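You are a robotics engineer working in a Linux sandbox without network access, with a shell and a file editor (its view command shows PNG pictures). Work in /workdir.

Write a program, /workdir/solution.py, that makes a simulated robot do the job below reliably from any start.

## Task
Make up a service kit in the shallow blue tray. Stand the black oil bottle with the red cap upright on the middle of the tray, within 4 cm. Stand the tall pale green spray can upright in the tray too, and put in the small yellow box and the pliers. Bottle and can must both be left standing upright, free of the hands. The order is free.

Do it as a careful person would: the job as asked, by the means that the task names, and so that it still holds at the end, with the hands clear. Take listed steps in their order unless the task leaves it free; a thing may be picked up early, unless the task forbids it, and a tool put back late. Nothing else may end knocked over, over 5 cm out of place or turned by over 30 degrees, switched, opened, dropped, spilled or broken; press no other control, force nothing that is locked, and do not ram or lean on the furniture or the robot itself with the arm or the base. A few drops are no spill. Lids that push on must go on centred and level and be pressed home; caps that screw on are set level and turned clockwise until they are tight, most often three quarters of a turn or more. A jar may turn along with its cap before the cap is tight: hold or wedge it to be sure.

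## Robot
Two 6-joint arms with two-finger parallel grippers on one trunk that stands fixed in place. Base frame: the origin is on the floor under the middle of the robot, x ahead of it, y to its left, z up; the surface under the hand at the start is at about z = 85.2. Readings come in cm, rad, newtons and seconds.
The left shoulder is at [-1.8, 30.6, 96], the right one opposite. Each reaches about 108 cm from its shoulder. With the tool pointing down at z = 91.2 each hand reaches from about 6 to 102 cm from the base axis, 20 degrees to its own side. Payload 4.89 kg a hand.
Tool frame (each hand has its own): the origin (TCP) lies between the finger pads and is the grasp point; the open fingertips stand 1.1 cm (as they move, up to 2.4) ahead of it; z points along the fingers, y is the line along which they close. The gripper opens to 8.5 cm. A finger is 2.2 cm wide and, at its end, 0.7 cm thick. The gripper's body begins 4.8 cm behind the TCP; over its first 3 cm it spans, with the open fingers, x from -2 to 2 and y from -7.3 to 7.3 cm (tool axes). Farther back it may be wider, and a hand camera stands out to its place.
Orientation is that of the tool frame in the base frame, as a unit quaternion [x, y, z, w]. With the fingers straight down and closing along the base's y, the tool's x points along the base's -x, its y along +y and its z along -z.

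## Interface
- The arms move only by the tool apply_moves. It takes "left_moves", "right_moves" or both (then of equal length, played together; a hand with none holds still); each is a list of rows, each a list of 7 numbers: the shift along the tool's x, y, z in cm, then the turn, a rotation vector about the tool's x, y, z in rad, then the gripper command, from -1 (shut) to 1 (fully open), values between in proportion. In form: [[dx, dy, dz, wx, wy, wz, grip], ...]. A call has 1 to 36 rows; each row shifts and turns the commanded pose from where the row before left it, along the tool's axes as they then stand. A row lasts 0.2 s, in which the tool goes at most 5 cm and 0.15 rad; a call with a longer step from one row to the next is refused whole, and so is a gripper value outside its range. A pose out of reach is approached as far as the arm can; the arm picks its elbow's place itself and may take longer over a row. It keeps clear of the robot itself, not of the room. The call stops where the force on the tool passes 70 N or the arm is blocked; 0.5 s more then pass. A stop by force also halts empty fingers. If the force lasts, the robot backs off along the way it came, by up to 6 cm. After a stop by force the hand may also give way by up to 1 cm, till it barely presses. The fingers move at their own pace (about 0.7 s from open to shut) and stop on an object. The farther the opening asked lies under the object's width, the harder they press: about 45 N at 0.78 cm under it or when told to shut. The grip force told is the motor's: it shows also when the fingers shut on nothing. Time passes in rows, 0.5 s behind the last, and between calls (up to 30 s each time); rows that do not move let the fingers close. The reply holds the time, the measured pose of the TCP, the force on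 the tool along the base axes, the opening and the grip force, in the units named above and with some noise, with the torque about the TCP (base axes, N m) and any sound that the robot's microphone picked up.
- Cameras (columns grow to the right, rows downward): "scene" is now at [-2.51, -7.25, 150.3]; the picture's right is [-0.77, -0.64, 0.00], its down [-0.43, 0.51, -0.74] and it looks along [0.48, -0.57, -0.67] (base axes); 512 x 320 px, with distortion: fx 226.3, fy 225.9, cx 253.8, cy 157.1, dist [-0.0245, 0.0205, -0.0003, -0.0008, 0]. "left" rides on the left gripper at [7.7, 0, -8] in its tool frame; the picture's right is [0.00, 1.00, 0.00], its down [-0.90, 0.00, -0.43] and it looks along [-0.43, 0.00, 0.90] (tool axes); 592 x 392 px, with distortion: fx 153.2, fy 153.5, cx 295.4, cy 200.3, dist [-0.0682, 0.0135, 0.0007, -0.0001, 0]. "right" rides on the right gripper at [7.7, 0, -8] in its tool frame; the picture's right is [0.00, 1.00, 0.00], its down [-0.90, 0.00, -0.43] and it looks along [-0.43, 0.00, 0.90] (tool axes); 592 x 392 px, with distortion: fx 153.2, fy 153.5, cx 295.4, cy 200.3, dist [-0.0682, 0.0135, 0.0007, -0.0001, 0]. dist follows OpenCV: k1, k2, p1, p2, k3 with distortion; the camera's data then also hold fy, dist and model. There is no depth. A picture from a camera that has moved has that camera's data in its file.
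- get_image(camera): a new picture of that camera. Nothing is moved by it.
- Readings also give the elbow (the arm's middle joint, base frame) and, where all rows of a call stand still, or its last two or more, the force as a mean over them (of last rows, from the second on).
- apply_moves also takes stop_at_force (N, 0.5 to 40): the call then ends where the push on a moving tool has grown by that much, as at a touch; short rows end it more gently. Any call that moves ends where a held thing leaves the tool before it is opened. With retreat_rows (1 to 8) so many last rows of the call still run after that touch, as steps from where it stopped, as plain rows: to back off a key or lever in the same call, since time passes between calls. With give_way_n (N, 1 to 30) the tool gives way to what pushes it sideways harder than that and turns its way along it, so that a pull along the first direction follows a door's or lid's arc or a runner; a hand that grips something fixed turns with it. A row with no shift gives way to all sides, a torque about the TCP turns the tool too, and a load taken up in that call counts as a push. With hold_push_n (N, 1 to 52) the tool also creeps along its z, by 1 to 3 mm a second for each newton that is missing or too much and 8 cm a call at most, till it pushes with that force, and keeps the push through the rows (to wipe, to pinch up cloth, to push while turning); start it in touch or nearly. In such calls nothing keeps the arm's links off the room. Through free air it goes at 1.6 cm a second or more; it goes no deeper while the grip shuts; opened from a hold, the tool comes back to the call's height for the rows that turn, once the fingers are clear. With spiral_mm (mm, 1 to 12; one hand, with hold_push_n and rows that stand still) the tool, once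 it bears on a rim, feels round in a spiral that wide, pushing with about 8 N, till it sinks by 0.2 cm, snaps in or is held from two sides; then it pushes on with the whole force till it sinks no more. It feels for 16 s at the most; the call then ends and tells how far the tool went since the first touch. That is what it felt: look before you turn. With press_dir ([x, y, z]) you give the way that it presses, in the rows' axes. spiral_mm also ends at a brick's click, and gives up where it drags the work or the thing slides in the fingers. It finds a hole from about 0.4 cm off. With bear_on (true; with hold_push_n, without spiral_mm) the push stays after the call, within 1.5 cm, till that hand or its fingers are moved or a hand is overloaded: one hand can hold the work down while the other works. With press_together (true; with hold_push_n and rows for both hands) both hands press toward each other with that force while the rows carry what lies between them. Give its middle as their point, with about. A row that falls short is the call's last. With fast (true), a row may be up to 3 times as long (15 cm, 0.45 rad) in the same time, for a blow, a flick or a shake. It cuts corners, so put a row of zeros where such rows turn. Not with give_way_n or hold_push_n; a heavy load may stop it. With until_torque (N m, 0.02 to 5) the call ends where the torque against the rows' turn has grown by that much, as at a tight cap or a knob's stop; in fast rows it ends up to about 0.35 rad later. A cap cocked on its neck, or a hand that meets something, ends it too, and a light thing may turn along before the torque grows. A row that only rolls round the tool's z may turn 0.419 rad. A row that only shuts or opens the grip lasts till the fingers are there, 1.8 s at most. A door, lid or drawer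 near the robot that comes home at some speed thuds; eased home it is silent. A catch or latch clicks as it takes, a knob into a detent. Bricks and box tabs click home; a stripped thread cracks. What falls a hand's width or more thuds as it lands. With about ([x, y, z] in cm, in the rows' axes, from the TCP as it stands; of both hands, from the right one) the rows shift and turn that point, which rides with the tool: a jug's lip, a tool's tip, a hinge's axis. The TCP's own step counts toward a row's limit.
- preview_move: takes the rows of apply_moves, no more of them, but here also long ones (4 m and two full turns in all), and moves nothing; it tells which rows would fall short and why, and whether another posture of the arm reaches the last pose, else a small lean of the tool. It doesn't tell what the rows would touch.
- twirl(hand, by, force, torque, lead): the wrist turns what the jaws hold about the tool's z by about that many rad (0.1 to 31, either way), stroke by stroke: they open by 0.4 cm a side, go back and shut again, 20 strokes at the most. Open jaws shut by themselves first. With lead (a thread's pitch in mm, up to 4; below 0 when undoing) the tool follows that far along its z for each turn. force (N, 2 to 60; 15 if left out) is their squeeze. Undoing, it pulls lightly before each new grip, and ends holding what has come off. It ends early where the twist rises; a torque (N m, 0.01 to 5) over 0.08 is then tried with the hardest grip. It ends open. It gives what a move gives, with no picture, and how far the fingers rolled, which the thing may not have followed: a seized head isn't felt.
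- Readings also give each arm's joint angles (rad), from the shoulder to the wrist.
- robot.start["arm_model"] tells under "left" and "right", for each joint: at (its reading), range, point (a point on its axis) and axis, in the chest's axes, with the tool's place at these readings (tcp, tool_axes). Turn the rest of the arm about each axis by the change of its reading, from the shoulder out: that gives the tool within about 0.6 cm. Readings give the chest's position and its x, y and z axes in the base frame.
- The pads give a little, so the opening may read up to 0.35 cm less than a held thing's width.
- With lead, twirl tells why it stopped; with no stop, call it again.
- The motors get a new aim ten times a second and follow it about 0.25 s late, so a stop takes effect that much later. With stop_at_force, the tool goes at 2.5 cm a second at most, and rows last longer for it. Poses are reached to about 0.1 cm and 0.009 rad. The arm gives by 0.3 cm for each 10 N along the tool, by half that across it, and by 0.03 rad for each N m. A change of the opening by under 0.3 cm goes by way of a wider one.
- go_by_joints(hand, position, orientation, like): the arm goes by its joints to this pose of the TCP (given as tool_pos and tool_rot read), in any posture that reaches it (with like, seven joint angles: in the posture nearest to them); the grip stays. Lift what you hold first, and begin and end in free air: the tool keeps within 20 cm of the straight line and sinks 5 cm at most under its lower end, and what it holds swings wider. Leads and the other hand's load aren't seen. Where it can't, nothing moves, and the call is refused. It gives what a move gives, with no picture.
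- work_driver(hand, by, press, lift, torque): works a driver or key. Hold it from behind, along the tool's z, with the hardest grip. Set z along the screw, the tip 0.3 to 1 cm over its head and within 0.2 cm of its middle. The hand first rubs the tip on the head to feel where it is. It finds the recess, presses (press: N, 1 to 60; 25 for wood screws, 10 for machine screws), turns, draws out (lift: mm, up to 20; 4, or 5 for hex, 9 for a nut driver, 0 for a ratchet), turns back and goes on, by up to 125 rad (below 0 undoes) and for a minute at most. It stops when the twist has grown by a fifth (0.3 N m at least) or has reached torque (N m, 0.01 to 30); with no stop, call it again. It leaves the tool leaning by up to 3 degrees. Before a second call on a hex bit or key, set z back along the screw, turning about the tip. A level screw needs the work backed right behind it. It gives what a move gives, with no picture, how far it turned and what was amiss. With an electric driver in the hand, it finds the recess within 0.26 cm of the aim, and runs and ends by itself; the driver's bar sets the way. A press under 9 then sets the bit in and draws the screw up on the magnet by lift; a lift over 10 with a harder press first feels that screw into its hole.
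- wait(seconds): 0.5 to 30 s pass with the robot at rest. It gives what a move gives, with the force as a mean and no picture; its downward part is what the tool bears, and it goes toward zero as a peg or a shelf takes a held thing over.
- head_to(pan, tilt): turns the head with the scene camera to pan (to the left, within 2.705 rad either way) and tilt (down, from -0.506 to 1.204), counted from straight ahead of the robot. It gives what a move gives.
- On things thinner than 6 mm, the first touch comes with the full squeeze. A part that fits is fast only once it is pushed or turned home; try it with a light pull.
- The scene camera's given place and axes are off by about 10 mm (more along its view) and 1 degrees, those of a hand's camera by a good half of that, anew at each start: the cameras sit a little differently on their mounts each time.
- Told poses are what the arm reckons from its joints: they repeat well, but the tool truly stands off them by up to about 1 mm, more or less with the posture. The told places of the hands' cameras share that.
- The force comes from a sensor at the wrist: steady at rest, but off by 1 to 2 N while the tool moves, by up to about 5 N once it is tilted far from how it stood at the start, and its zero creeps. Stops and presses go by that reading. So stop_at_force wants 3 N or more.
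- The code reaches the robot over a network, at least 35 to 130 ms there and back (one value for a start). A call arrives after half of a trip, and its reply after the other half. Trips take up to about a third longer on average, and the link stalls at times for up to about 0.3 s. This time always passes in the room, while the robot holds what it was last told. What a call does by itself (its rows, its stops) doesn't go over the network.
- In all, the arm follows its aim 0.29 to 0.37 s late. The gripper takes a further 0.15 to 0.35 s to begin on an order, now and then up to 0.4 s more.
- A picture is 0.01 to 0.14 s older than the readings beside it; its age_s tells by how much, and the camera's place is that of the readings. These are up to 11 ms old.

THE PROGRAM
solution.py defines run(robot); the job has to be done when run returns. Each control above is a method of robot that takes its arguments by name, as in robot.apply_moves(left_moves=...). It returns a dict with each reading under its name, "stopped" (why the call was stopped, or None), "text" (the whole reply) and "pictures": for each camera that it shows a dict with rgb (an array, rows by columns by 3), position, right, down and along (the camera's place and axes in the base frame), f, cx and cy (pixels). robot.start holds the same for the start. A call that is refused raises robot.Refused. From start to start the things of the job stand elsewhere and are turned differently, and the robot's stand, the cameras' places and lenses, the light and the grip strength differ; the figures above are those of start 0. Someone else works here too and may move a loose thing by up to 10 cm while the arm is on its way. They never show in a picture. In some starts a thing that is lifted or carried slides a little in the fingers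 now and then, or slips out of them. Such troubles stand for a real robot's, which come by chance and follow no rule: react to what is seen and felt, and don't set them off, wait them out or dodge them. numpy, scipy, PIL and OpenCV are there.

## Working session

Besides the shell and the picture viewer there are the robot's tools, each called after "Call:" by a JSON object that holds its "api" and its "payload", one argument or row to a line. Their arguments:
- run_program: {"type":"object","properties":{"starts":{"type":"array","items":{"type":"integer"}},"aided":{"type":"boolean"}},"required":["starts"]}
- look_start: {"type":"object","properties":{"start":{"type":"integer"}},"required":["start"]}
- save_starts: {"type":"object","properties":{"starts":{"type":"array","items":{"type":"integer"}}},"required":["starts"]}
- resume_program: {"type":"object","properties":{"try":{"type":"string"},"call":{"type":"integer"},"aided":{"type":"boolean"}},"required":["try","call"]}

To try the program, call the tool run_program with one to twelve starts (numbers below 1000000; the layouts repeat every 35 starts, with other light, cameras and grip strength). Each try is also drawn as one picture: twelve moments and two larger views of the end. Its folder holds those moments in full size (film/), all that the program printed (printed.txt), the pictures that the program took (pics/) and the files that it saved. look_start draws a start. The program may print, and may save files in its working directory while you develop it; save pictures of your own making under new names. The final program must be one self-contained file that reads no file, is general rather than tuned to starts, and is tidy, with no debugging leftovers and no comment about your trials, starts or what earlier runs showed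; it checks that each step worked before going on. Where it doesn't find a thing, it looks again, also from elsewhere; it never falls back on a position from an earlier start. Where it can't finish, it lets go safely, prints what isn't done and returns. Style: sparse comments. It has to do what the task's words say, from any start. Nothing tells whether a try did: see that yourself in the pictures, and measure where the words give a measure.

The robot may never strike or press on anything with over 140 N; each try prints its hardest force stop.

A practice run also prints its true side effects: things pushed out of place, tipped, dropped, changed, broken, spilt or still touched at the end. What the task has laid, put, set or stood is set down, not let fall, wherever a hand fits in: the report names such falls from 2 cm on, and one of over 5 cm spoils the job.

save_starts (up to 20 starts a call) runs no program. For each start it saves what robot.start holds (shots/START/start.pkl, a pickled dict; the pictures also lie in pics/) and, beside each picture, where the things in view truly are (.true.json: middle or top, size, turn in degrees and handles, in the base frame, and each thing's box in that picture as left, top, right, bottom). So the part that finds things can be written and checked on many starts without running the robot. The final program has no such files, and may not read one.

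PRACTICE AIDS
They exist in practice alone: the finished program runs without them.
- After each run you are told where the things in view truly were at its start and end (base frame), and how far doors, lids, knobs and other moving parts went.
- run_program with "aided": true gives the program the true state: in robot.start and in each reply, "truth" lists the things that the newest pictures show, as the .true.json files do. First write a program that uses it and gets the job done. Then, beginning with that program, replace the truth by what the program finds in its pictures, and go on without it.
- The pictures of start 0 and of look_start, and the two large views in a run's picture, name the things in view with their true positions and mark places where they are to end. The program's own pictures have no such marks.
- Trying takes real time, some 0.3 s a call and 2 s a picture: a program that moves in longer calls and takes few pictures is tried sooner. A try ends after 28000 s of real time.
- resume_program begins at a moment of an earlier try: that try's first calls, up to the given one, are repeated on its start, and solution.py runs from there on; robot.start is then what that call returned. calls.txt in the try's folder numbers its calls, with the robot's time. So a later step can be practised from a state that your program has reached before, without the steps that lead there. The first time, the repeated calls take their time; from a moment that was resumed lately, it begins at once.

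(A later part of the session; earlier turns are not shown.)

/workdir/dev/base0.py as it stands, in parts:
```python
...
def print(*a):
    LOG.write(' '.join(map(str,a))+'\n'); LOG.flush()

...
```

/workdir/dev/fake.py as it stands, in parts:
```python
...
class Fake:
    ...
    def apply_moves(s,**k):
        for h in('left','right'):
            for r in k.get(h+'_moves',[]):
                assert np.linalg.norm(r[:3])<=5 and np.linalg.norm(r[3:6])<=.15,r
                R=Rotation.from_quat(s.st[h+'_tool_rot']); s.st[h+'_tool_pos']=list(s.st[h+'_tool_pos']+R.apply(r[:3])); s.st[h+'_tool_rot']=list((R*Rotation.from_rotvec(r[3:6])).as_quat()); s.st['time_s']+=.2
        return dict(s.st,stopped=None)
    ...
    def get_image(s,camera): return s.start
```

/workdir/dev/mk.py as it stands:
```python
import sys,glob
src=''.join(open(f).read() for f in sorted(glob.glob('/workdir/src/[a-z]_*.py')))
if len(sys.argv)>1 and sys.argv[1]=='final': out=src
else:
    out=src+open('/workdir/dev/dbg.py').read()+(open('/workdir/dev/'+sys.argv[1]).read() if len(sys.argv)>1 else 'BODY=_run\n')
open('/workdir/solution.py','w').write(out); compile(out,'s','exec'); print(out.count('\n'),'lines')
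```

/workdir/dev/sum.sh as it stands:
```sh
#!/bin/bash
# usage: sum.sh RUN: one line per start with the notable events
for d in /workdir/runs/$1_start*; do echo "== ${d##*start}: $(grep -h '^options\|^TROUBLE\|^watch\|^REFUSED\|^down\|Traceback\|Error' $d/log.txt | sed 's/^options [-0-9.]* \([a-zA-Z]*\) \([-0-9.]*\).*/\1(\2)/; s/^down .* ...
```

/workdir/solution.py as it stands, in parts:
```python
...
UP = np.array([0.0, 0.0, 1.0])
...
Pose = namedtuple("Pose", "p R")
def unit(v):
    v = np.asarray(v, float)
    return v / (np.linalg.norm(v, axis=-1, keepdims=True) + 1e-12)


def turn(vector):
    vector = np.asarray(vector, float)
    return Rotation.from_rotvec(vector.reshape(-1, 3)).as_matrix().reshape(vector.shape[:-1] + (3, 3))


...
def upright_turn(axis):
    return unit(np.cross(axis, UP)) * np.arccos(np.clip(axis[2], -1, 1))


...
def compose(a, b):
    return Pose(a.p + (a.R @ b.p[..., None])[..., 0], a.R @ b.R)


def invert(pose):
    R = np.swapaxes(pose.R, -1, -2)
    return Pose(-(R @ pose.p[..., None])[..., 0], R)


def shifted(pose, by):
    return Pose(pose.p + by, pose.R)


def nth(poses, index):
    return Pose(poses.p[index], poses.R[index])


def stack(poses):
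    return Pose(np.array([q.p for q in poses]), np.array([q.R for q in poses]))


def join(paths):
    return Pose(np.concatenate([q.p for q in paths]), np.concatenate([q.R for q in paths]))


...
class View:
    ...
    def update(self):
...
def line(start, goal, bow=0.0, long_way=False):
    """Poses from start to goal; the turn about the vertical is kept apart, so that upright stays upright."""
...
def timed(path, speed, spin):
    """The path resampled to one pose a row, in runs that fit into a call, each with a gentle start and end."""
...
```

Call:
{"api": "run_program", "payload": {
  "starts": [140,143,146,151,156],
  "aided": true
}}

```text
start 140: the program ran to its end; ended at 141 s after 97 calls; force stops 0; side effects: oil bottle tipped; oil bottle was dropped, not set down; picture: runs/025_start140/film.png
truly, at the start (base frame, cm): motor oil bottle middle [50.0, -31.0, 96.3], turned 90.0 degrees; blue tray top [34.0, -53.3, 85.6], turned 92.0 degrees; parts cleaner can middle [58.5, -68.5, 95.7], turned -33.0 degrees; yellow spark plug box middle [38.2, -25.9, 89.4], turned -43.0 degrees; blue parts tray middle [34.0, -53.3, 87.1], turned 92.0 degrees; blue pliers middle [73.0, -55.0, 85.7], turned -180.0 degrees; lid middle [50.0, -31.0, 106.7], turned 90.0 degrees; sliding vice jaw middle [63.0, -24.3, 96.0], slid to 0.8 (shut 0.0, open 8.0); vice handle middle [61.6, -15.0, 86.3], turned to 576.0 degrees (shut 0.0, open 5760.0); oily rag middle [59.1, -51.2, 89.5], turned 130.0 degrees; spray button middle [58.5, -68.5, 107.6], slid to -0.0 (shut 0.0, open 0.3)
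truly, at the end (base frame, cm): motor oil bottle middle [29.2, -41.1, 90.0], turned 95.0 degrees; blue tray top [34.0, -53.2, 85.6], turned 92.0 degrees; parts cleaner can middle [58.5, -68.5, 95.7], turned -33.0 degrees; yellow spark plug box middle [38.2, -25.9, 89.4], turned -43.0 degrees; blue parts tray middle [34.0, -53.2, 87.1], turned 92.0 degrees; blue pliers middle [73.0, -55.0, 85.7], turned -180.0 degrees; lid middle [19.0, -42.0, 91.5], turned 95.0 degrees
truly, parts that move: sliding vice jaw slides from 0 (shut) to 80 (open) mm: 8 at the start, 8 to 8 on the way, 8 at the end; vice handle turns from 0 (shut) to 5760 (open) degrees: 576 at the start, 576 to 576 on the way, 576 at the end; spray button slides from 0 (shut) to 3 (open) mm: -0 at the start, -0 to -0 on the way, -0 at the end; pliers handle turns from 0 (shut) to 32 (open) degrees: -0 at the start, -0 to -0 on the way, -0 at the end
Stopped: no way to go on.
Not set down in the tray as asked: bottle.

start 143: the program ran to its end; ended at 138 s after 95 calls; force stops 0; side effects: oil bottle tipped; oil bottle was dropped, not set down; picture: runs/025_start143/film.png
truly, at the start (base frame, cm): motor oil bottle middle [50.0, -31.0, 96.3], turned 90.0 degrees; blue tray top [34.0, -53.3, 85.6], turned 92.0 degrees; parts cleaner can middle [74.2, -76.0, 95.7], turned 35.0 degrees; yellow spark plug box middle [34.2, -23.9, 89.4], turned -124.0 degrees; blue parts tray middle [34.0, -53.3, 87.1], turned 92.0 degrees; blue pliers middle [73.0, -55.0, 85.7], turned -180.0 degrees; lid middle [50.0, -31.0, 106.7], turned 90.0 degrees; oily rag middle [59.1, -51.2, 89.5], turned 130.0 degrees; spray button middle [74.2, -76.0, 107.6], slid to -0.0 (shut 0.0, open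 0.3); pliers handle middle [71.4, -56.7, 85.7], turned to -0.0 degrees (shut 0.0, open 32.0); sliding vice jaw middle [63.0, -24.3, 96.0], slid to 0.8 (shut 0.0, open 8.0); vice handle middle [61.6, -15.0, 86.3], turned to 576.0 degrees (shut 0.0, open 5760.0)
truly, at the end (base frame, cm): motor oil bottle middle [30.4, -43.1, 89.7], turned 101.0 degrees; blue tray top [34.0, -53.2, 85.6], turned 92.0 degrees; parts cleaner can middle [74.2, -76.0, 95.7], turned 35.0 degrees; yellow spark plug box middle [34.2, -23.9, 89.4], turned -124.0 degrees; blue parts tray middle [34.0, -53.2, 87.1], turned 92.0 degrees; blue pliers middle [73.0, -55.0, 85.7], turned -180.0 degrees; lid middle [20.2, -45.1, 91.0], turned 101.0 degrees
truly, parts that move: spray button slides from 0 (shut) to 3 (open) mm: -0 at the start, -0 to -0 on the way, -0 at the end; pliers handle turns from 0 (shut) to 32 (open) degrees: -0 at the start, -0 to -0 on the way, -0 at the end; sliding vice jaw slides from 0 (shut) to 80 (open) mm: 8 at the start, 8 to 8 on the way, 8 at the end; vice handle turns from 0 (shut) to 5760 (open) degrees: 576 at the start, 576 to 576 on the way, 576 at the end
Stopped: no way to go on.
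Not set down in the tray as asked: bottle.

start 146: the program ran to its end; ended at 148 s after 95 calls; force stops 0; side effects: oil bottle tipped; picture: runs/025_start146/film.png
truly, at the start (base frame, cm): motor oil bottle middle [47.4, -29.3, 96.3], turned -155.0 degrees; blue tray top [30.0, -57.3, 85.6], turned 98.0 degrees; parts cleaner can middle [67.7, -74.3, 95.7], turned 1.0 degrees; yellow spark plug box middle [41.5, -20.2, 89.4], turned 128.0 degrees; blue parts tray middle [30.0, -57.3, 87.1], turned 98.0 degrees; blue pliers middle [67.7, -62.8, 85.7], turned -117.0 degrees; lid middle [47.4, -29.3, 106.7], turned -155.0 degrees; sliding vice jaw middle [63.0, -19.3, 96.0], slid to 0.8 (shut 0.0, open 8.0); vice handle middle [61.6, -10.0, 86.3], turned to 576.0 degrees (shut 0.0, open 5760.0); oily rag middle [59.1, -46.2, 89.5], turned 130.0 degrees
truly, at the end (base frame, cm): motor oil bottle middle [50.8, -37.0, 95.9], turned -179.0 degrees; blue tray top [30.0, -57.3, 85.6], turned 98.0 degrees; parts cleaner can middle [67.7, -74.3, 95.7], turned 1.0 degrees; yellow spark plug box middle [41.5, -20.2, 89.4], turned 128.0 degrees; blue parts tray middle [30.0, -57.3, 87.1], turned 98.0 degrees; blue pliers middle [67.7, -62.8, 85.7], turned -117.0 degrees; lid middle [59.4, -35.4, 101.4], turned -179.0 degrees
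truly, parts that move: sliding vice jaw slides from 0 (shut) to 80 (open) mm: 8 at the start, 8 to 8 on the way, 8 at the end; vice handle turns from 0 (shut) to 5760 (open) degrees: 576 at the start, 576 to 576 on the way, 576 at the end; spray button slides from 0 (shut) to 3 (open) mm: -0 at the start, -0 to -0 on the way, -0 at the end; pliers handle turns from 0 (shut) to 32 (open) degrees: -0 at the start, -0 to -0 on the way, -0 at the end
Stopped: no way to go on.
Not set down in the tray as asked: bottle.

start 151: the program ran to its end; ended at 371 s after 247 calls; force stops 0; side effects: none; picture: runs/025_start151/film.png
truly, at the start (base frame, cm): motor oil bottle middle [50.0, -26.0, 96.3], turned 90.0 degrees; blue tray top [34.0, -48.3, 85.6], turned 92.0 degrees; parts cleaner can middle [59.5, -76.7, 95.7], turned 30.0 degrees; yellow spark plug box middle [37.9, -21.1, 89.4], turned -170.0 degrees; blue parts tray middle [34.0, -48.3, 87.1], turned 92.0 degrees; blue pliers middle [73.0, -50.0, 85.7], turned -180.0 degrees; spray button middle [59.5, -76.7, 107.6], slid to -0.0 (shut 0.0, open 0.3); lid middle [50.0, -26.0, 106.7], turned 90.0 degrees; oily rag middle [59.1, -46.2, 89.5], turned 130.0 degrees; sliding vice jaw middle [63.0, -19.3, 96.0], slid to 0.8 (shut 0.0, open 8.0); pliers handle middle [71.4, -51.7, 85.7], turned to -0.0 degrees (shut 0.0, open 32.0); vice handle middle [61.6, -10.0, 86.3], turned to 576.0 degrees (shut 0.0, open 5760.0)
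truly, at the end (base frame, cm): motor oil bottle middle [33.9, -48.5, 96.7], turned -45.0 degrees; blue tray top [33.9, -48.3, 85.6], turned 92.0 degrees; parts cleaner can middle [59.5, -76.7, 95.7], turned 30.0 degrees; yellow spark plug box middle [37.9, -21.1, 89.4], turned -170.0 degrees; blue parts tray middle [33.9, -48.3, 87.1], turned 92.0 degrees; blue pliers middle [73.0, -50.0, 85.7], turned -180.0 degrees; lid middle [33.9, -48.5, 107.1], turned -45.0 degrees
truly, parts that move: spray button slides from 0 (shut) to 3 (open) mm: -0 at the start, -0 to -0 on the way, -0 at the end; sliding vice jaw slides from 0 (shut) to 80 (open) mm: 8 at the start, 8 to 8 on the way, 8 at the end; pliers handle turns from 0 (shut) to 32 (open) degrees: -0 at the start, -0 to -0 on the way, -0 at the end; vice handle turns from 0 (shut) to 5760 (open) degrees: 576 at the start, 576 to 576 on the way, 576 at the end
The kit is complete.

start 156: the program ran to its end; ended at 179 s after 128 calls; force stops 0; side effects: none; picture: runs/025_start156/film.png
truly, at the start (base frame, cm): motor oil bottle middle [46.9, -27.3, 96.3], turned 65.0 degrees; blue tray top [31.2, -62.3, 85.6], turned -98.0 degrees; parts cleaner can middle [54.0, -66.6, 95.7], turned 52.0 degrees; yellow spark plug box middle [35.6, -32.0, 89.4], turned 51.0 degrees; blue parts tray middle [31.2, -62.3, 87.1], turned -98.0 degrees; blue pliers middle [73.8, -65.9, 85.7], turned 173.0 degrees; lid middle [46.9, -27.3, 106.7], turned 65.0 degrees; spray button middle [54.0, -66.6, 107.6], slid to -0.0 (shut 0.0, open 0.3); oily rag middle [59.1, -51.2, 89.5], turned 130.0 degrees; sliding vice jaw middle [63.0, -24.3, 96.0], slid to 0.8 (shut 0.0, open 8.0); vice handle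 middle [61.6, -15.0, 86.3], turned to 576.0 degrees (shut 0.0, open 5760.0)
truly, at the end (base frame, cm): motor oil bottle middle [31.2, -62.5, 96.7], turned 21.0 degrees; blue tray top [30.2, -61.9, 85.6], turned -102.0 degrees; parts cleaner can middle [54.0, -66.6, 95.7], turned 52.0 degrees; yellow spark plug box middle [35.6, -32.0, 89.4], turned 51.0 degrees; blue parts tray middle [30.2, -61.9, 87.1], turned -102.0 degrees; blue pliers middle [73.8, -65.9, 85.7], turned 173.0 degrees; spray button middle [54.0, -66.6, 107.6], slid to -0.0 (shut 0.0, open 0.3); lid middle [31.2, -62.5, 107.1], turned 21.0 degrees
truly, parts that move: spray button slides from 0 (shut) to 3 (open) mm: -0 at the start, -0 to -0 on the way, -0 at the end; sliding vice jaw slides from 0 (shut) to 80 (open) mm: 8 at the start, 8 to 8 on the way, 8 at the end; vice handle turns from 0 (shut) to 5760 (open) degrees: 576 at the start, 576 to 576 on the way, 576 at the end; pliers handle turns from 0 (shut) to 32 (open) degrees: -0 at the start, -0 to -0 on the way, -0 at the end
The kit is complete.
```

```bash
cd /workdir && dev/sum.sh 025 | cut -c1-420; for s in 151 156; do echo == $s; awk '/INJECT/{f=1} f' runs/025_start$s/log.txt | grep -v '^things\|^heights\|^slide bottle 0 0.0\|pic [0-9]* right $\|^refit' | sed 's/apply //; s/, /,/g' | cut -c1-150 | grep -v '^#[0-9]* t=.* o [78]\.' | head -60; done
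```

```text
== 140: bottle(1.1) [the bottle slipped out] None() None() None() bottle(-0.78) REFUSED row 35, 36 (row 35: the arm would meet the robot's body; short by 0.8 cm and 0.0 r [no way to take hold of the bottle] bottle(-0.78) REFUSED row 35, 36 (row 35: the arm would meet the robot's body; short by 0.9 cm and 0.0 r [no way to take hold of the bottle] None() 
== 143: bottle(1.1) [the bottle slipped out] None() None() None() None() 
== 146: bottle(1.1) [the bottle slipped out] None() None() None() None() 
== 151: bottle(1.1) [the bottle slipped out] bottle(1.1) w:bottle:0.0>0.57 [the bottle isn't where it was] bottle(1.27) w:bottle:0.0>0.61 [something has moved] bottle(1.1) [the bottle isn't where it was] bottle(1.1) [the bottle isn't where it was] bottle(1.1) w:bottle:0.0>0.6 [something has moved] bottle(1.1) [the bottle isn't where it was] bottle(1.07) [the bottle isn't where it was] bottle(0.93) w:bottle:0.0>0.59 [
== 156: bottle(1.1) w:box:0.42>0.57 w:box:0.35>0.56 [the bottle slipped out] bottle(-0.78) d-1.11 w:bottle:0.16>0.9 bottle(1.34) d0.01 
== 151
INJECT bottle -0.41
#58 t=95.3 r 3  p [45.44,-32.22,111.98] o 6.2 F [-0.9,0.28,0.65] q1 0.06  
#59 t=97.4 r 7  p [48.39,-30.29,118.05] o 6.2 F [-1.2,0.7,0.2] q1 0.09  
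TROUBLE the bottle slipped out
#62 pic 21 right bottle [45.6,-32.0,100.1] 93.0; lid [45.6,-32.0,110.5] 93.0
labels 0.49 [0.98,-2.78,-3.54]
options 0.0 bottle 1.1 [-0.01,-0.26,-0.97]
labels -0.22 [-0.22,-0.58,-0.89]
watch bottle 0.0 0.57 [46.17,-32.34,85.2]
TROUBLE the bottle isn't where it was
#74 pic 25 right flap [89.8,-24.9,90.9] 90.0
labels 0.7 [1.41,-0.39,-1.04]
options 0.0 bottle 1.27 [-0.48,-0.13,-0.87]
labels 0.04 [0.04,-0.97,-1.18]
watch bottle 0.0 0.61 [46.59,-32.29,85.2]
TROUBLE something has moved
labels 2.4 [4.8,2.21,-0.66]
options 0.0 bottle 1.1 [0.37,-0.33,-0.87]
TROUBLE the bottle isn't where it was
labels 1.84 [3.68,0.84,-0.93]
options 0.0 bottle 1.1 [-0.18,-0.47,-0.87]
labels -0.34 [-0.34,-1.36,-1.67]
TROUBLE the bottle isn't where it was
labels 1.22 [2.44,0.22,-1.37]
options 0.0 bottle 1.1 [-0.31,0.39,-0.87]
labels -0.55 [-0.55,-0.85,-0.96]
watch bottle 0.0 0.6 [46.32,-32.44,85.2]
TROUBLE something has moved
labels 0.79 [1.58,-0.34,-1.59]
options 0.0 bottle 1.1 [0.39,-0.31,-0.87]
TROUBLE the bottle isn't where it was
labels -0.53 [-1.07,-2.14,-2.71]
options 0.0 bottle 1.07 [0.43,0.25,-0.87]
TROUBLE the bottle isn't where it was
labels -0.11 [-0.22,-2.27,-3.3]
options 0.0 bottle 0.93 [0.48,0.15,-0.87]
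labels -0.11 [-0.11,-0.5,-0.86]
watch bottle 0.0 0.59 [45.05,-32.28,85.2]
TROUBLE the bottle isn't where it was
labels 2.61 [5.22,2.18,0.6]
options 0.0 bottle 1.1 [-0.4,-0.29,-0.87]
TROUBLE the bottle isn't where it was
labels 1.7 [3.39,0.4,-2.35]
options 0.0 bottle 1.19 [-0.22,-0.84,-0.5]
#168 pic 53 right bottle [45.5,-32.3,100.2] 93.0; lid [45.3,-32.4,110.6] 93.0
TROUBLE the bottle isn't where it was
#173 pic 54 right bottle [45.6,-32.1,100.1] 93.0; lid [45.6,-32.1,110.5] 93.0
labels 0.28 [0.56,-1.94,-2.43]
options 0.0 bottle 0.54 [-0.1,0.49,-0.87]
#180 pic 56 right bottle [44.8,-32.3,100.2] 93.0; lid [44.0,-32.5,110.5] 93.0
TROUBLE the bottle isn't where it was
#183 pic 57 right bottle [45.6,-32.1,100.1] 93.0; lid [45.6,-32.1,110.5] 93.0
labels 0.34 [0.67,-0.68,-1.61]
options 0.0 bottle 1.01 [-0.86,-0.14,-0.5]
labels 1.47 [1.47,0.3,-0.2]
watch bottle 0.0 0.58 [43.19,-31.51,85.6]
TROUBLE the bottle isn't where it was
labels 6.81 [13.62,5.38,2.24]
options 0.0 bottle 1.1 [0.44,-0.55,-0.71]
TROUBLE the bottle isn't where it was
== 156
INJECT bottle -1.71
#59 t=90.7 r 3  p [39.0,-44.89,111.73] o 6.23 F [0.9,-0.14,0.18] q1 -0.33  
#60 t=92.8 r 7  p [40.43,-43.58,118.4] o 6.23 F [0.8,0.2,0.2] q1 -0.28  
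TROUBLE the bottle slipped out
#63 pic 22 right bottle [40.5,-61.9,90.3] -6.0; tray [31.4,-62.4,87.1] -98.0
#66 pic 23 right lid [39.5,-72.2,90.3] -6.0
labels 5.09 [15.27,7.63,3.73]
options 0.98 bottle -0.78 [0.06,0.39,-0.92]
#82 t=120.6 r 3  p [39.73,-72.26,88.71] o 4.03 F [0.06,-1.64,1.73] q1 -1.15  
grip bottle 4.03 43.6
#83 pic 30 right tray [30.9,-61.9,85.6] -100.0; tray [30.9,-61.9,87.1] -100.0
#84 t=126.9 r 27  p [42.8,-51.15,113.86] o 4.07 F [1.2,-0.7,-5.8] q1 -0.24  
#85 pic 31 right tray [30.2,-61.9,85.6] -102.0; tray [30.2,-61.9,87.1] -102.0; SLID bottle [-0.1,-4.7,-1.8]; SLID lid [0.1,0.5,-0.0]
slide bottle 0 0.75 0.6 0.58
carry 1.22 [31.49,-62.06,107.82] 6.04
#87 pic 32 right SLID bottle [-0.1,-4.7,-1.8]; SLID lid [0.1,0.5,-0.0]
#88 t=129.8 r 9  p [31.48,-62.1,110.48] o 4.07 F [2.1,0.0,-5.5] q1 -0.65  
#89 pic 33 right SLID bottle [-2.4,-4.1,-1.8]; SLID lid [0.3,0.3,-0.0]
#90 pic 34 right SLID bottle [-2.4,-4.1,-1.8]; SLID lid [0.3,0.3,-0.0]
#91 t=134.3 r 27 {'stop_at_force': 4} p [31.55,-61.95,106.71] o 4.07 F [1.6,-0.2,-5.8] q1 -0.66 stopped in row 18 (right hand): the force on the tool 
down [0.06,0.11,-1.11]
#92 t=136.2 r 3  p [31.52,-61.97,106.71] o 6.19 F [1.09,0.24,-0.42] q1 -0.66  
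#93 t=138.3 r 7  p [33.98,-58.94,112.51] o 6.19 F [2.1,-0.2,0.6] q1 -0.54  
#94 pic 35 right bottle [32.2,-58.5,96.7] 2.0; lid [32.2,-58.5,107.1] 2.0
labels 12.89 [12.89,0.96,-0.6]
watch bottle 0.16 0.9 [32.24,-58.48,85.6]
labels 11.9 [23.8,6.64,1.94]
options 0.0 bottle 1.34 [-0.25,-0.08,-0.97]
#109 t=156.1 r 3  p [32.29,-58.48,106.98] o 3.91 F [0.77,0.24,0.61] q1 -0.81  
grip bottle 3.91 43.4
#111 t=157.9 r 5  p [32.33,-58.43,107.93] o 3.91 F [0.9,-0.1,-5.9] q1 -0.81  
carry 2.15 [31.28,-62.3,106.98] 2.5
#114 t=159.0 r 1  p [32.31,-58.43,108.97] o 3.91 F [0.9,0.5,-6.1] q1 -0.81  
#116 t=161.1 r 6  p [31.23,-62.3,109.53] o 3.91 F [0.7,0.3,-6.3] q1 -0.9  
#119 t=164.7 r 27 {'stop_at_force': 4} p [31.3,-62.41,106.99] o 3.91 F [0.9,0.2,-5.4] q1 -0.9 stopped in row 14 (right hand): the force on the tool ch
down [0.02,-0.11,0.01]
#120 t=166.4 r 3  p [31.27,-62.31,107.0] o 6.19 F [0.75,-0.01,-0.8] q1 -0.9  
#121 t=168.5 r 7  p [32.76,-61.22,113.72] o 6.19 F [0.8,-0.1,-0.1] q1 -0.84  
#122 pic 46 right bottle [31.2,-62.5,96.7] 21.0; lid [31.2,-62.5,107.1] 21.0
labels 5.38 [10.75,3.94,1.04]
```

```bash
cd /workdir && grep -n '^#7[6-9]\|^#8[0-4]' runs/025_start156/log.txt | cut -c1-140; sed -n 76,86p runs/025_start156/calls.txt | cut -c1-150; cat > dev/x_raise.txt <<'EOF'

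def run(robot):
    st=dict(robot.start); h='right'
    def tool(): return Pose(np.array(st['right_tool_pos'],float),Rotation.from_quat(st['right_tool_rot']).as_matrix())
    def go(path,op,speed=1.5):
        for P in timed(path,speed,0.13):
            s=compose(invert(join([stack([tool()]),nth(P,slice(-1))])),P)
            st.update(robot.apply_moves(right_moves=np.c_[s.p,Rotation.from_matrix(s.R).as_rotvec(),np.full(len(s.p),2*op/8.5-1)].tolist()))
            if st['stopped']: print(st['stopped'])
    def rest(op,tag):
        st.update(robot.apply_moves(right_moves=[[0]*6+[2*op/8.5-1]]*3))
        r=robot.get_image(camera='right'); T={t['name']:t for t in r['truth']}; b,c=T.get('motor oil bottle'),T.get('lid')
        print(tag,'o',st['right_opening'],'g',st['right_grip_force'],'F',st['right_ft_force'],'M',st['right_moment'],'z',tool().R[:,2].round(2),'tilt',b and b.get('tilt'),'mid',b and (np.array(b['centre'])-tool().p).round(1),'cap',c and (np.array(c['centre'])-tool().p).round(1))
    rest(7.2,'open'); rest(7.2,'open'); print([k for k in st if 'right' in k])
    op=OP; rest(op,'grip')
    t=tool(); foot=np.array([41.6,-51,88.5]); a=unit(t.p-foot); sw=upright_turn(a); share=np.linspace(0,1,18)[:,None]
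    caps=foot+turn(share*sw)@(t.p-foot)+share**3*5*UP
    path=Pose(caps,np.tile(t.R,(18,1,1)))
    for a,b in ((0,7),(6,12),(11,18)): go(nth(path,slice(a,b)),op); rest(op,'up%d'%b)
    rest(op,'again'); rest(0,'tight')
    for k in range(3):
        t=tool(); go(line(t,Pose(t.p,turn(unit(sw)*0.2)@t.R)),0); rest(0,'turn')
EOF
python dev/mk.py final; (echo "OP=0"; cat dev/x_raise.txt) >> solution.py
```

```text
89:#76 pic 27 right 
91:#77 t=114.0 apply r 1  p [39.25, -74.9, 94.96] o 7.26 F [-1.4, 0.1, -0.6] q1 -1.18  
92:#78 t=116.2 apply r 6 {'stop_at_force': 6} p [39.45, -73.56, 91.74] o 7.26 F [-1.7, -0.6, -0.1] q1 -1.17  
93:#79 pic 28 right 
95:#80 t=118.6 apply r 6 {'stop_at_force': 6} p [39.69, -72.23, 88.55] o 7.26 F [-1.5, -0.5, -0.2] q1 -1.15  
96:#81 pic 29 right 
98:#82 t=120.6 apply r 3  p [39.73, -72.26, 88.71] o 4.03 F [0.06, -1.64, 1.73] q1 -1.15  
100:#83 pic 30 right tray [30.9, -61.9, 85.6] -100.0; tray [30.9, -61.9, 87.1] -100.0
101:#84 t=126.9 apply r 27  p [42.8, -51.15, 113.86] o 4.07 F [1.2, -0.7, -5.8] q1 -0.24  
76 113.0 s get_image
77 114.0 s apply_moves
78 116.2 s apply_moves
79 116.3 s get_image
80 118.6 s apply_moves
81 118.7 s get_image
82 120.6 s apply_moves
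83 120.7 s get_image
84 126.9 s apply_moves
85 127.0 s get_image
86 127.1 s preview_move
1652 lines
```

Call:
{"api": "resume_program", "payload": {
  "try": "025_start156",
  "call": 81,
  "aided": true
}}

```text
start 156: the program ran to its end; ended at 147 s after 28 calls; force stops 0; side effects: oil bottle is still touched; oil bottle/cap is still touched; picture: runs/026_start156/film.png
truly, at the start (base frame, cm): motor oil bottle middle [46.9, -27.3, 96.3], turned 65.0 degrees; blue tray top [31.2, -62.3, 85.6], turned -98.0 degrees; parts cleaner can middle [54.0, -66.6, 95.7], turned 52.0 degrees; yellow spark plug box middle [35.6, -32.0, 89.4], turned 51.0 degrees; blue parts tray middle [31.2, -62.3, 87.1], turned -98.0 degrees; blue pliers middle [73.8, -65.9, 85.7], turned 173.0 degrees; lid middle [46.9, -27.3, 106.7], turned 65.0 degrees; spray button middle [54.0, -66.6, 107.6], slid to -0.0 (shut 0.0, open 0.3); oily rag middle [59.1, -51.2, 89.5], turned 130.0 degrees; sliding vice jaw middle [63.0, -24.3, 96.0], slid to 0.8 (shut 0.0, open 8.0); vice handle middle [61.6, -15.0, 86.3], turned to 576.0 degrees (shut 0.0, open 5760.0)
truly, at the end (base frame, cm): motor oil bottle middle [42.7, -47.6, 105.4], turned 19.0 degrees; blue tray top [30.2, -62.0, 85.6], turned -102.0 degrees; parts cleaner can middle [54.0, -66.6, 95.7], turned 52.0 degrees; yellow spark plug box middle [35.6, -32.0, 89.4], turned 51.0 degrees; blue parts tray middle [30.2, -62.0, 87.1], turned -102.0 degrees; blue pliers middle [73.8, -65.9, 85.7], turned 173.0 degrees; lid middle [41.9, -49.0, 115.7], turned 18.0 degrees; spray button middle [54.0, -66.6, 107.6], slid to -0.0 (shut 0.0, open 0.3); oily rag middle [59.1, -51.2, 89.5], turned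 130.0 degrees; sliding vice jaw middle [63.0, -24.3, 96.0], slid to 0.8 (shut 0.0, open 8.0)
truly, parts that move: spray button slides from 0 (shut) to 3 (open) mm: -0 at the start, -0 to -0 on the way, -0 at the end; sliding vice jaw slides from 0 (shut) to 80 (open) mm: 8 at the start, 8 to 8 on the way, 8 at the end; vice handle turns from 0 (shut) to 5760 (open) degrees: 576 at the start, 576 to 576 on the way, 576 at the end; pliers handle turns from 0 (shut) to 32 (open) degrees: -0 at the start, -0 to -0 on the way, -0 at the end
open o 7.26 g 0.0 F [-1.4, -0.6, 0.0] M [0.06, -0.17, -0.1] z [ 0.06  0.38 -0.92] tilt 90 mid [ 0.8 10.3  1.7] cap [-0.2  0.   1.7]
open o 7.26 g 0.0 F [-1.6, 0.0, -0.1] M [0.0, -0.19, -0.11] z [ 0.06  0.38 -0.92] tilt 90 mid [ 0.8 10.3  1.7] cap [-0.2  0.   1.7]
['right_tool_pos', 'right_tool_rot', 'right_ft_force', 'right_moment', 'right_opening', 'right_grip_force', 'right_joint angles', 'right_elbow', 'right_mean force', "right joints allow a turn about the tool's z of"]
grip o 4.03 g 43.6 F [1.0, -2.2, 2.5] M [0.09, 0.01, -0.04] z [ 0.06  0.38 -0.92] tilt 90 mid [-0.  10.7  1.7] cap [0.1 0.3 1.6]
up7 o 3.95 g 41.1 F [-2.4, -0.1, -5.6] M [-0.46, -0.13, 0.04] z [ 0.06  0.37 -0.93] tilt 55 mid [ 0.6  9.2 -4.1] cap [0.1 0.7 1.8]
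up12 o 3.65 g 42.9 F [-1.8, -0.4, -6.8] M [-0.61, -0.11, -0.13] z [ 0.06  0.39 -0.92] tilt 43 mid [ 1.6  8.1 -5.8] cap [0.2 1.1 1.8]
up18 o 3.65 g 42.9 F [-1.5, -0.2, -6.6] M [-0.62, -0.07, -0.11] z [ 0.05  0.39 -0.92] tilt 43 mid [ 1.5  8.1 -5.9] cap [0.2 1.1 1.7]
again o 3.65 g 43.3 F [-1.5, -0.4, -6.6] M [-0.6, -0.07, -0.11] z [ 0.05  0.39 -0.92] tilt 43 mid [ 1.5  8.1 -5.9] cap [0.2 1.1 1.7]
tight o 3.65 g 43.0 F [-1.5, -0.2, -6.5] M [-0.62, -0.07, -0.11] z [ 0.05  0.39 -0.92] tilt 43 mid [ 1.5  8.1 -5.9] cap [0.2 1.1 1.7]
turn o 3.65 g 42.9 F [-0.5, -0.3, -6.2] M [-0.5, 0.04, -0.03] z [ 0.04  0.2  -0.98] tilt 31 mid [ 1.4  6.8 -7.4] cap [0.2 1.5 1.5]
turn o 3.65 g 43.3 F [0.2, 0.1, -6.4] M [-0.41, 0.12, 0.0] z [ 0.03 -0.   -1.  ] tilt 20 mid [ 1.3  5.2 -8.6] cap [0.3 1.8 1.2]
turn o 3.65 g 43.7 F [0.9, -0.4, -5.9] M [-0.16, 0.2, -0.01] z [ 0.   -0.2  -0.98] tilt 9 mid [ 1.1  3.4 -9.5] cap [0.3 2.  0.8]
```

```bash
cd /workdir && python - <<'EOF'
s=open('dev/x_raise.txt').read()
s=s.replace("    op=OP; rest(op,'grip')","    go(line(tool(),shifted(tool(),1.6*UP)),7.2); rest(0,'full'); op=st['right_opening']-OP; rest(op,'grip')").replace("range(3)","range(1)").replace("print([k for k in st if 'right' in k])","").replace("rest(7.2,'open'); rest(7.2,'open'); ","rest(7.2,'open')")
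open('dev/x_raise.txt','w').write(s)
EOF
python dev/mk.py final; (echo "OP=0.2"; cat dev/x_raise.txt) >> solution.py
```

```text
1652 lines
```

Call:
{"api": "resume_program", "payload": {
  "try": "025_start156",
  "call": 81,
  "aided": true
}}

```text
start 156: the program ran to its end; ended at 143 s after 23 calls; force stops 0; side effects: oil bottle/cap is still touched; oil bottle was dropped, not set down; picture: runs/027_start156/film.png
truly, at the start (base frame, cm): motor oil bottle middle [46.9, -27.3, 96.3], turned 65.0 degrees; blue tray top [31.2, -62.3, 85.6], turned -98.0 degrees; parts cleaner can middle [54.0, -66.6, 95.7], turned 52.0 degrees; yellow spark plug box middle [35.6, -32.0, 89.4], turned 51.0 degrees; blue parts tray middle [31.2, -62.3, 87.1], turned -98.0 degrees; blue pliers middle [73.8, -65.9, 85.7], turned 173.0 degrees; lid middle [46.9, -27.3, 106.7], turned 65.0 degrees; spray button middle [54.0, -66.6, 107.6], slid to -0.0 (shut 0.0, open 0.3); oily rag middle [59.1, -51.2, 89.5], turned 130.0 degrees; sliding vice jaw middle [63.0, -24.3, 96.0], slid to 0.8 (shut 0.0, open 8.0); vice handle middle [61.6, -15.0, 86.3], turned to 576.0 degrees (shut 0.0, open 5760.0)
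truly, at the end (base frame, cm): motor oil bottle middle [41.0, -56.2, 99.1], turned 45.0 degrees; blue tray top [31.5, -62.0, 85.6], turned -101.0 degrees; parts cleaner can middle [54.0, -66.6, 95.7], turned 52.0 degrees; yellow spark plug box middle [35.6, -32.0, 89.4], turned 51.0 degrees; blue parts tray middle [31.5, -62.0, 87.1], turned -101.0 degrees; blue pliers middle [73.8, -65.9, 85.7], turned 173.0 degrees; lid middle [41.0, -58.8, 109.1], turned 45.0 degrees; spray button middle [54.0, -66.6, 107.6], slid to -0.0 (shut 0.0, open 0.3); oily rag middle [59.1, -51.2, 89.5], turned 130.0 degrees; pliers handle middle [72.0, -67.4, 85.7], turned to -0.0 degrees (shut 0.0, open 32.0); sliding vice jaw middle [63.0, -24.3, 96.0], slid to 0.8 (shut 0.0, open 8.0)
truly, parts that move: spray button slides from 0 (shut) to 3 (open) mm: -0 at the start, -0 to -0 on the way, -0 at the end; sliding vice jaw slides from 0 (shut) to 80 (open) mm: 8 at the start, 8 to 8 on the way, 8 at the end; vice handle turns from 0 (shut) to 5760 (open) degrees: 576 at the start, 576 to 576 on the way, 576 at the end; pliers handle turns from 0 (shut) to 32 (open) degrees: -0 at the start, -0 to -0 on the way, -0 at the end
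open o 7.26 g 0.0 F [-1.5, -0.2, -0.4] M [0.04, -0.18, -0.1] z [ 0.06  0.38 -0.92] tilt 90 mid [ 0.8 10.3  1.8] cap [-0.2  0.   1.8]
full o 4.14 g 43.9 F [1.7, -2.0, 4.6] M [0.11, -0.11, 0.1] z [ 0.06  0.38 -0.92] tilt 90 mid [ 0.  10.6  0. ] cap [0.  0.2 0. ]
grip o 4.14 g 5.8 F [-1.7, -0.5, -0.1] M [0.08, -0.12, -0.11] z [ 0.06  0.38 -0.92] tilt 90 mid [ 0.  10.6  0. ] cap [0.  0.2 0. ]
stopped in row 10 (right hand): the held thing left the tool; the commanded pose is now the measured one
up7 o 4.07 g 4.4 F [-2.6, 0.8, -3.0] M [-0.13, -0.15, 0.14] z [ 0.05  0.38 -0.93] tilt 59 mid [ 0.2  9.3 -5.4] cap [ 0.1  0.4 -0.1]
up12 o 4.03 g 2.3 F [-2.5, -0.1, -2.1] M [0.0, -0.19, -0.03] z [ 0.06  0.38 -0.92] tilt 28 mid [ 0.2  5.5 -9.4] cap [ 0.1  0.7 -0.2]
stopped in row 5 (right hand): the held thing left the tool; the commanded pose is now the measured one
up18 o 4.03 g 2.0 F [-2.4, -0.5, -2.3] M [-0.01, -0.11, -0.04] z [ 0.06  0.38 -0.92] tilt 15 mid [  0.    3.6 -10.8] cap [ 0.2  0.8 -0.8]
again o 4.03 g 1.3 F [-2.4, -0.2, -2.4] M [-0.01, -0.11, -0.04] z [ 0.06  0.38 -0.92] tilt 15 mid [  0.    3.5 -10.8] cap [ 0.2  0.8 -0.8]
tight o 3.99 g 38.3 F [-2.9, -0.1, -0.2] M [-0.01, 0.0, 0.01] z [ 0.05  0.38 -0.92] tilt 15 mid [  0.    3.6 -10.8] cap [ 0.2  0.8 -0.8]
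turn o 3.99 g 37.4 F [-3.7, -0.2, 0.2] M [0.13, 0.26, 0.19] z [ 0.03  0.2  -0.98] tilt 15 mid [  0.1   3.3 -11. ] cap [ 0.1  0.7 -1. ]
```

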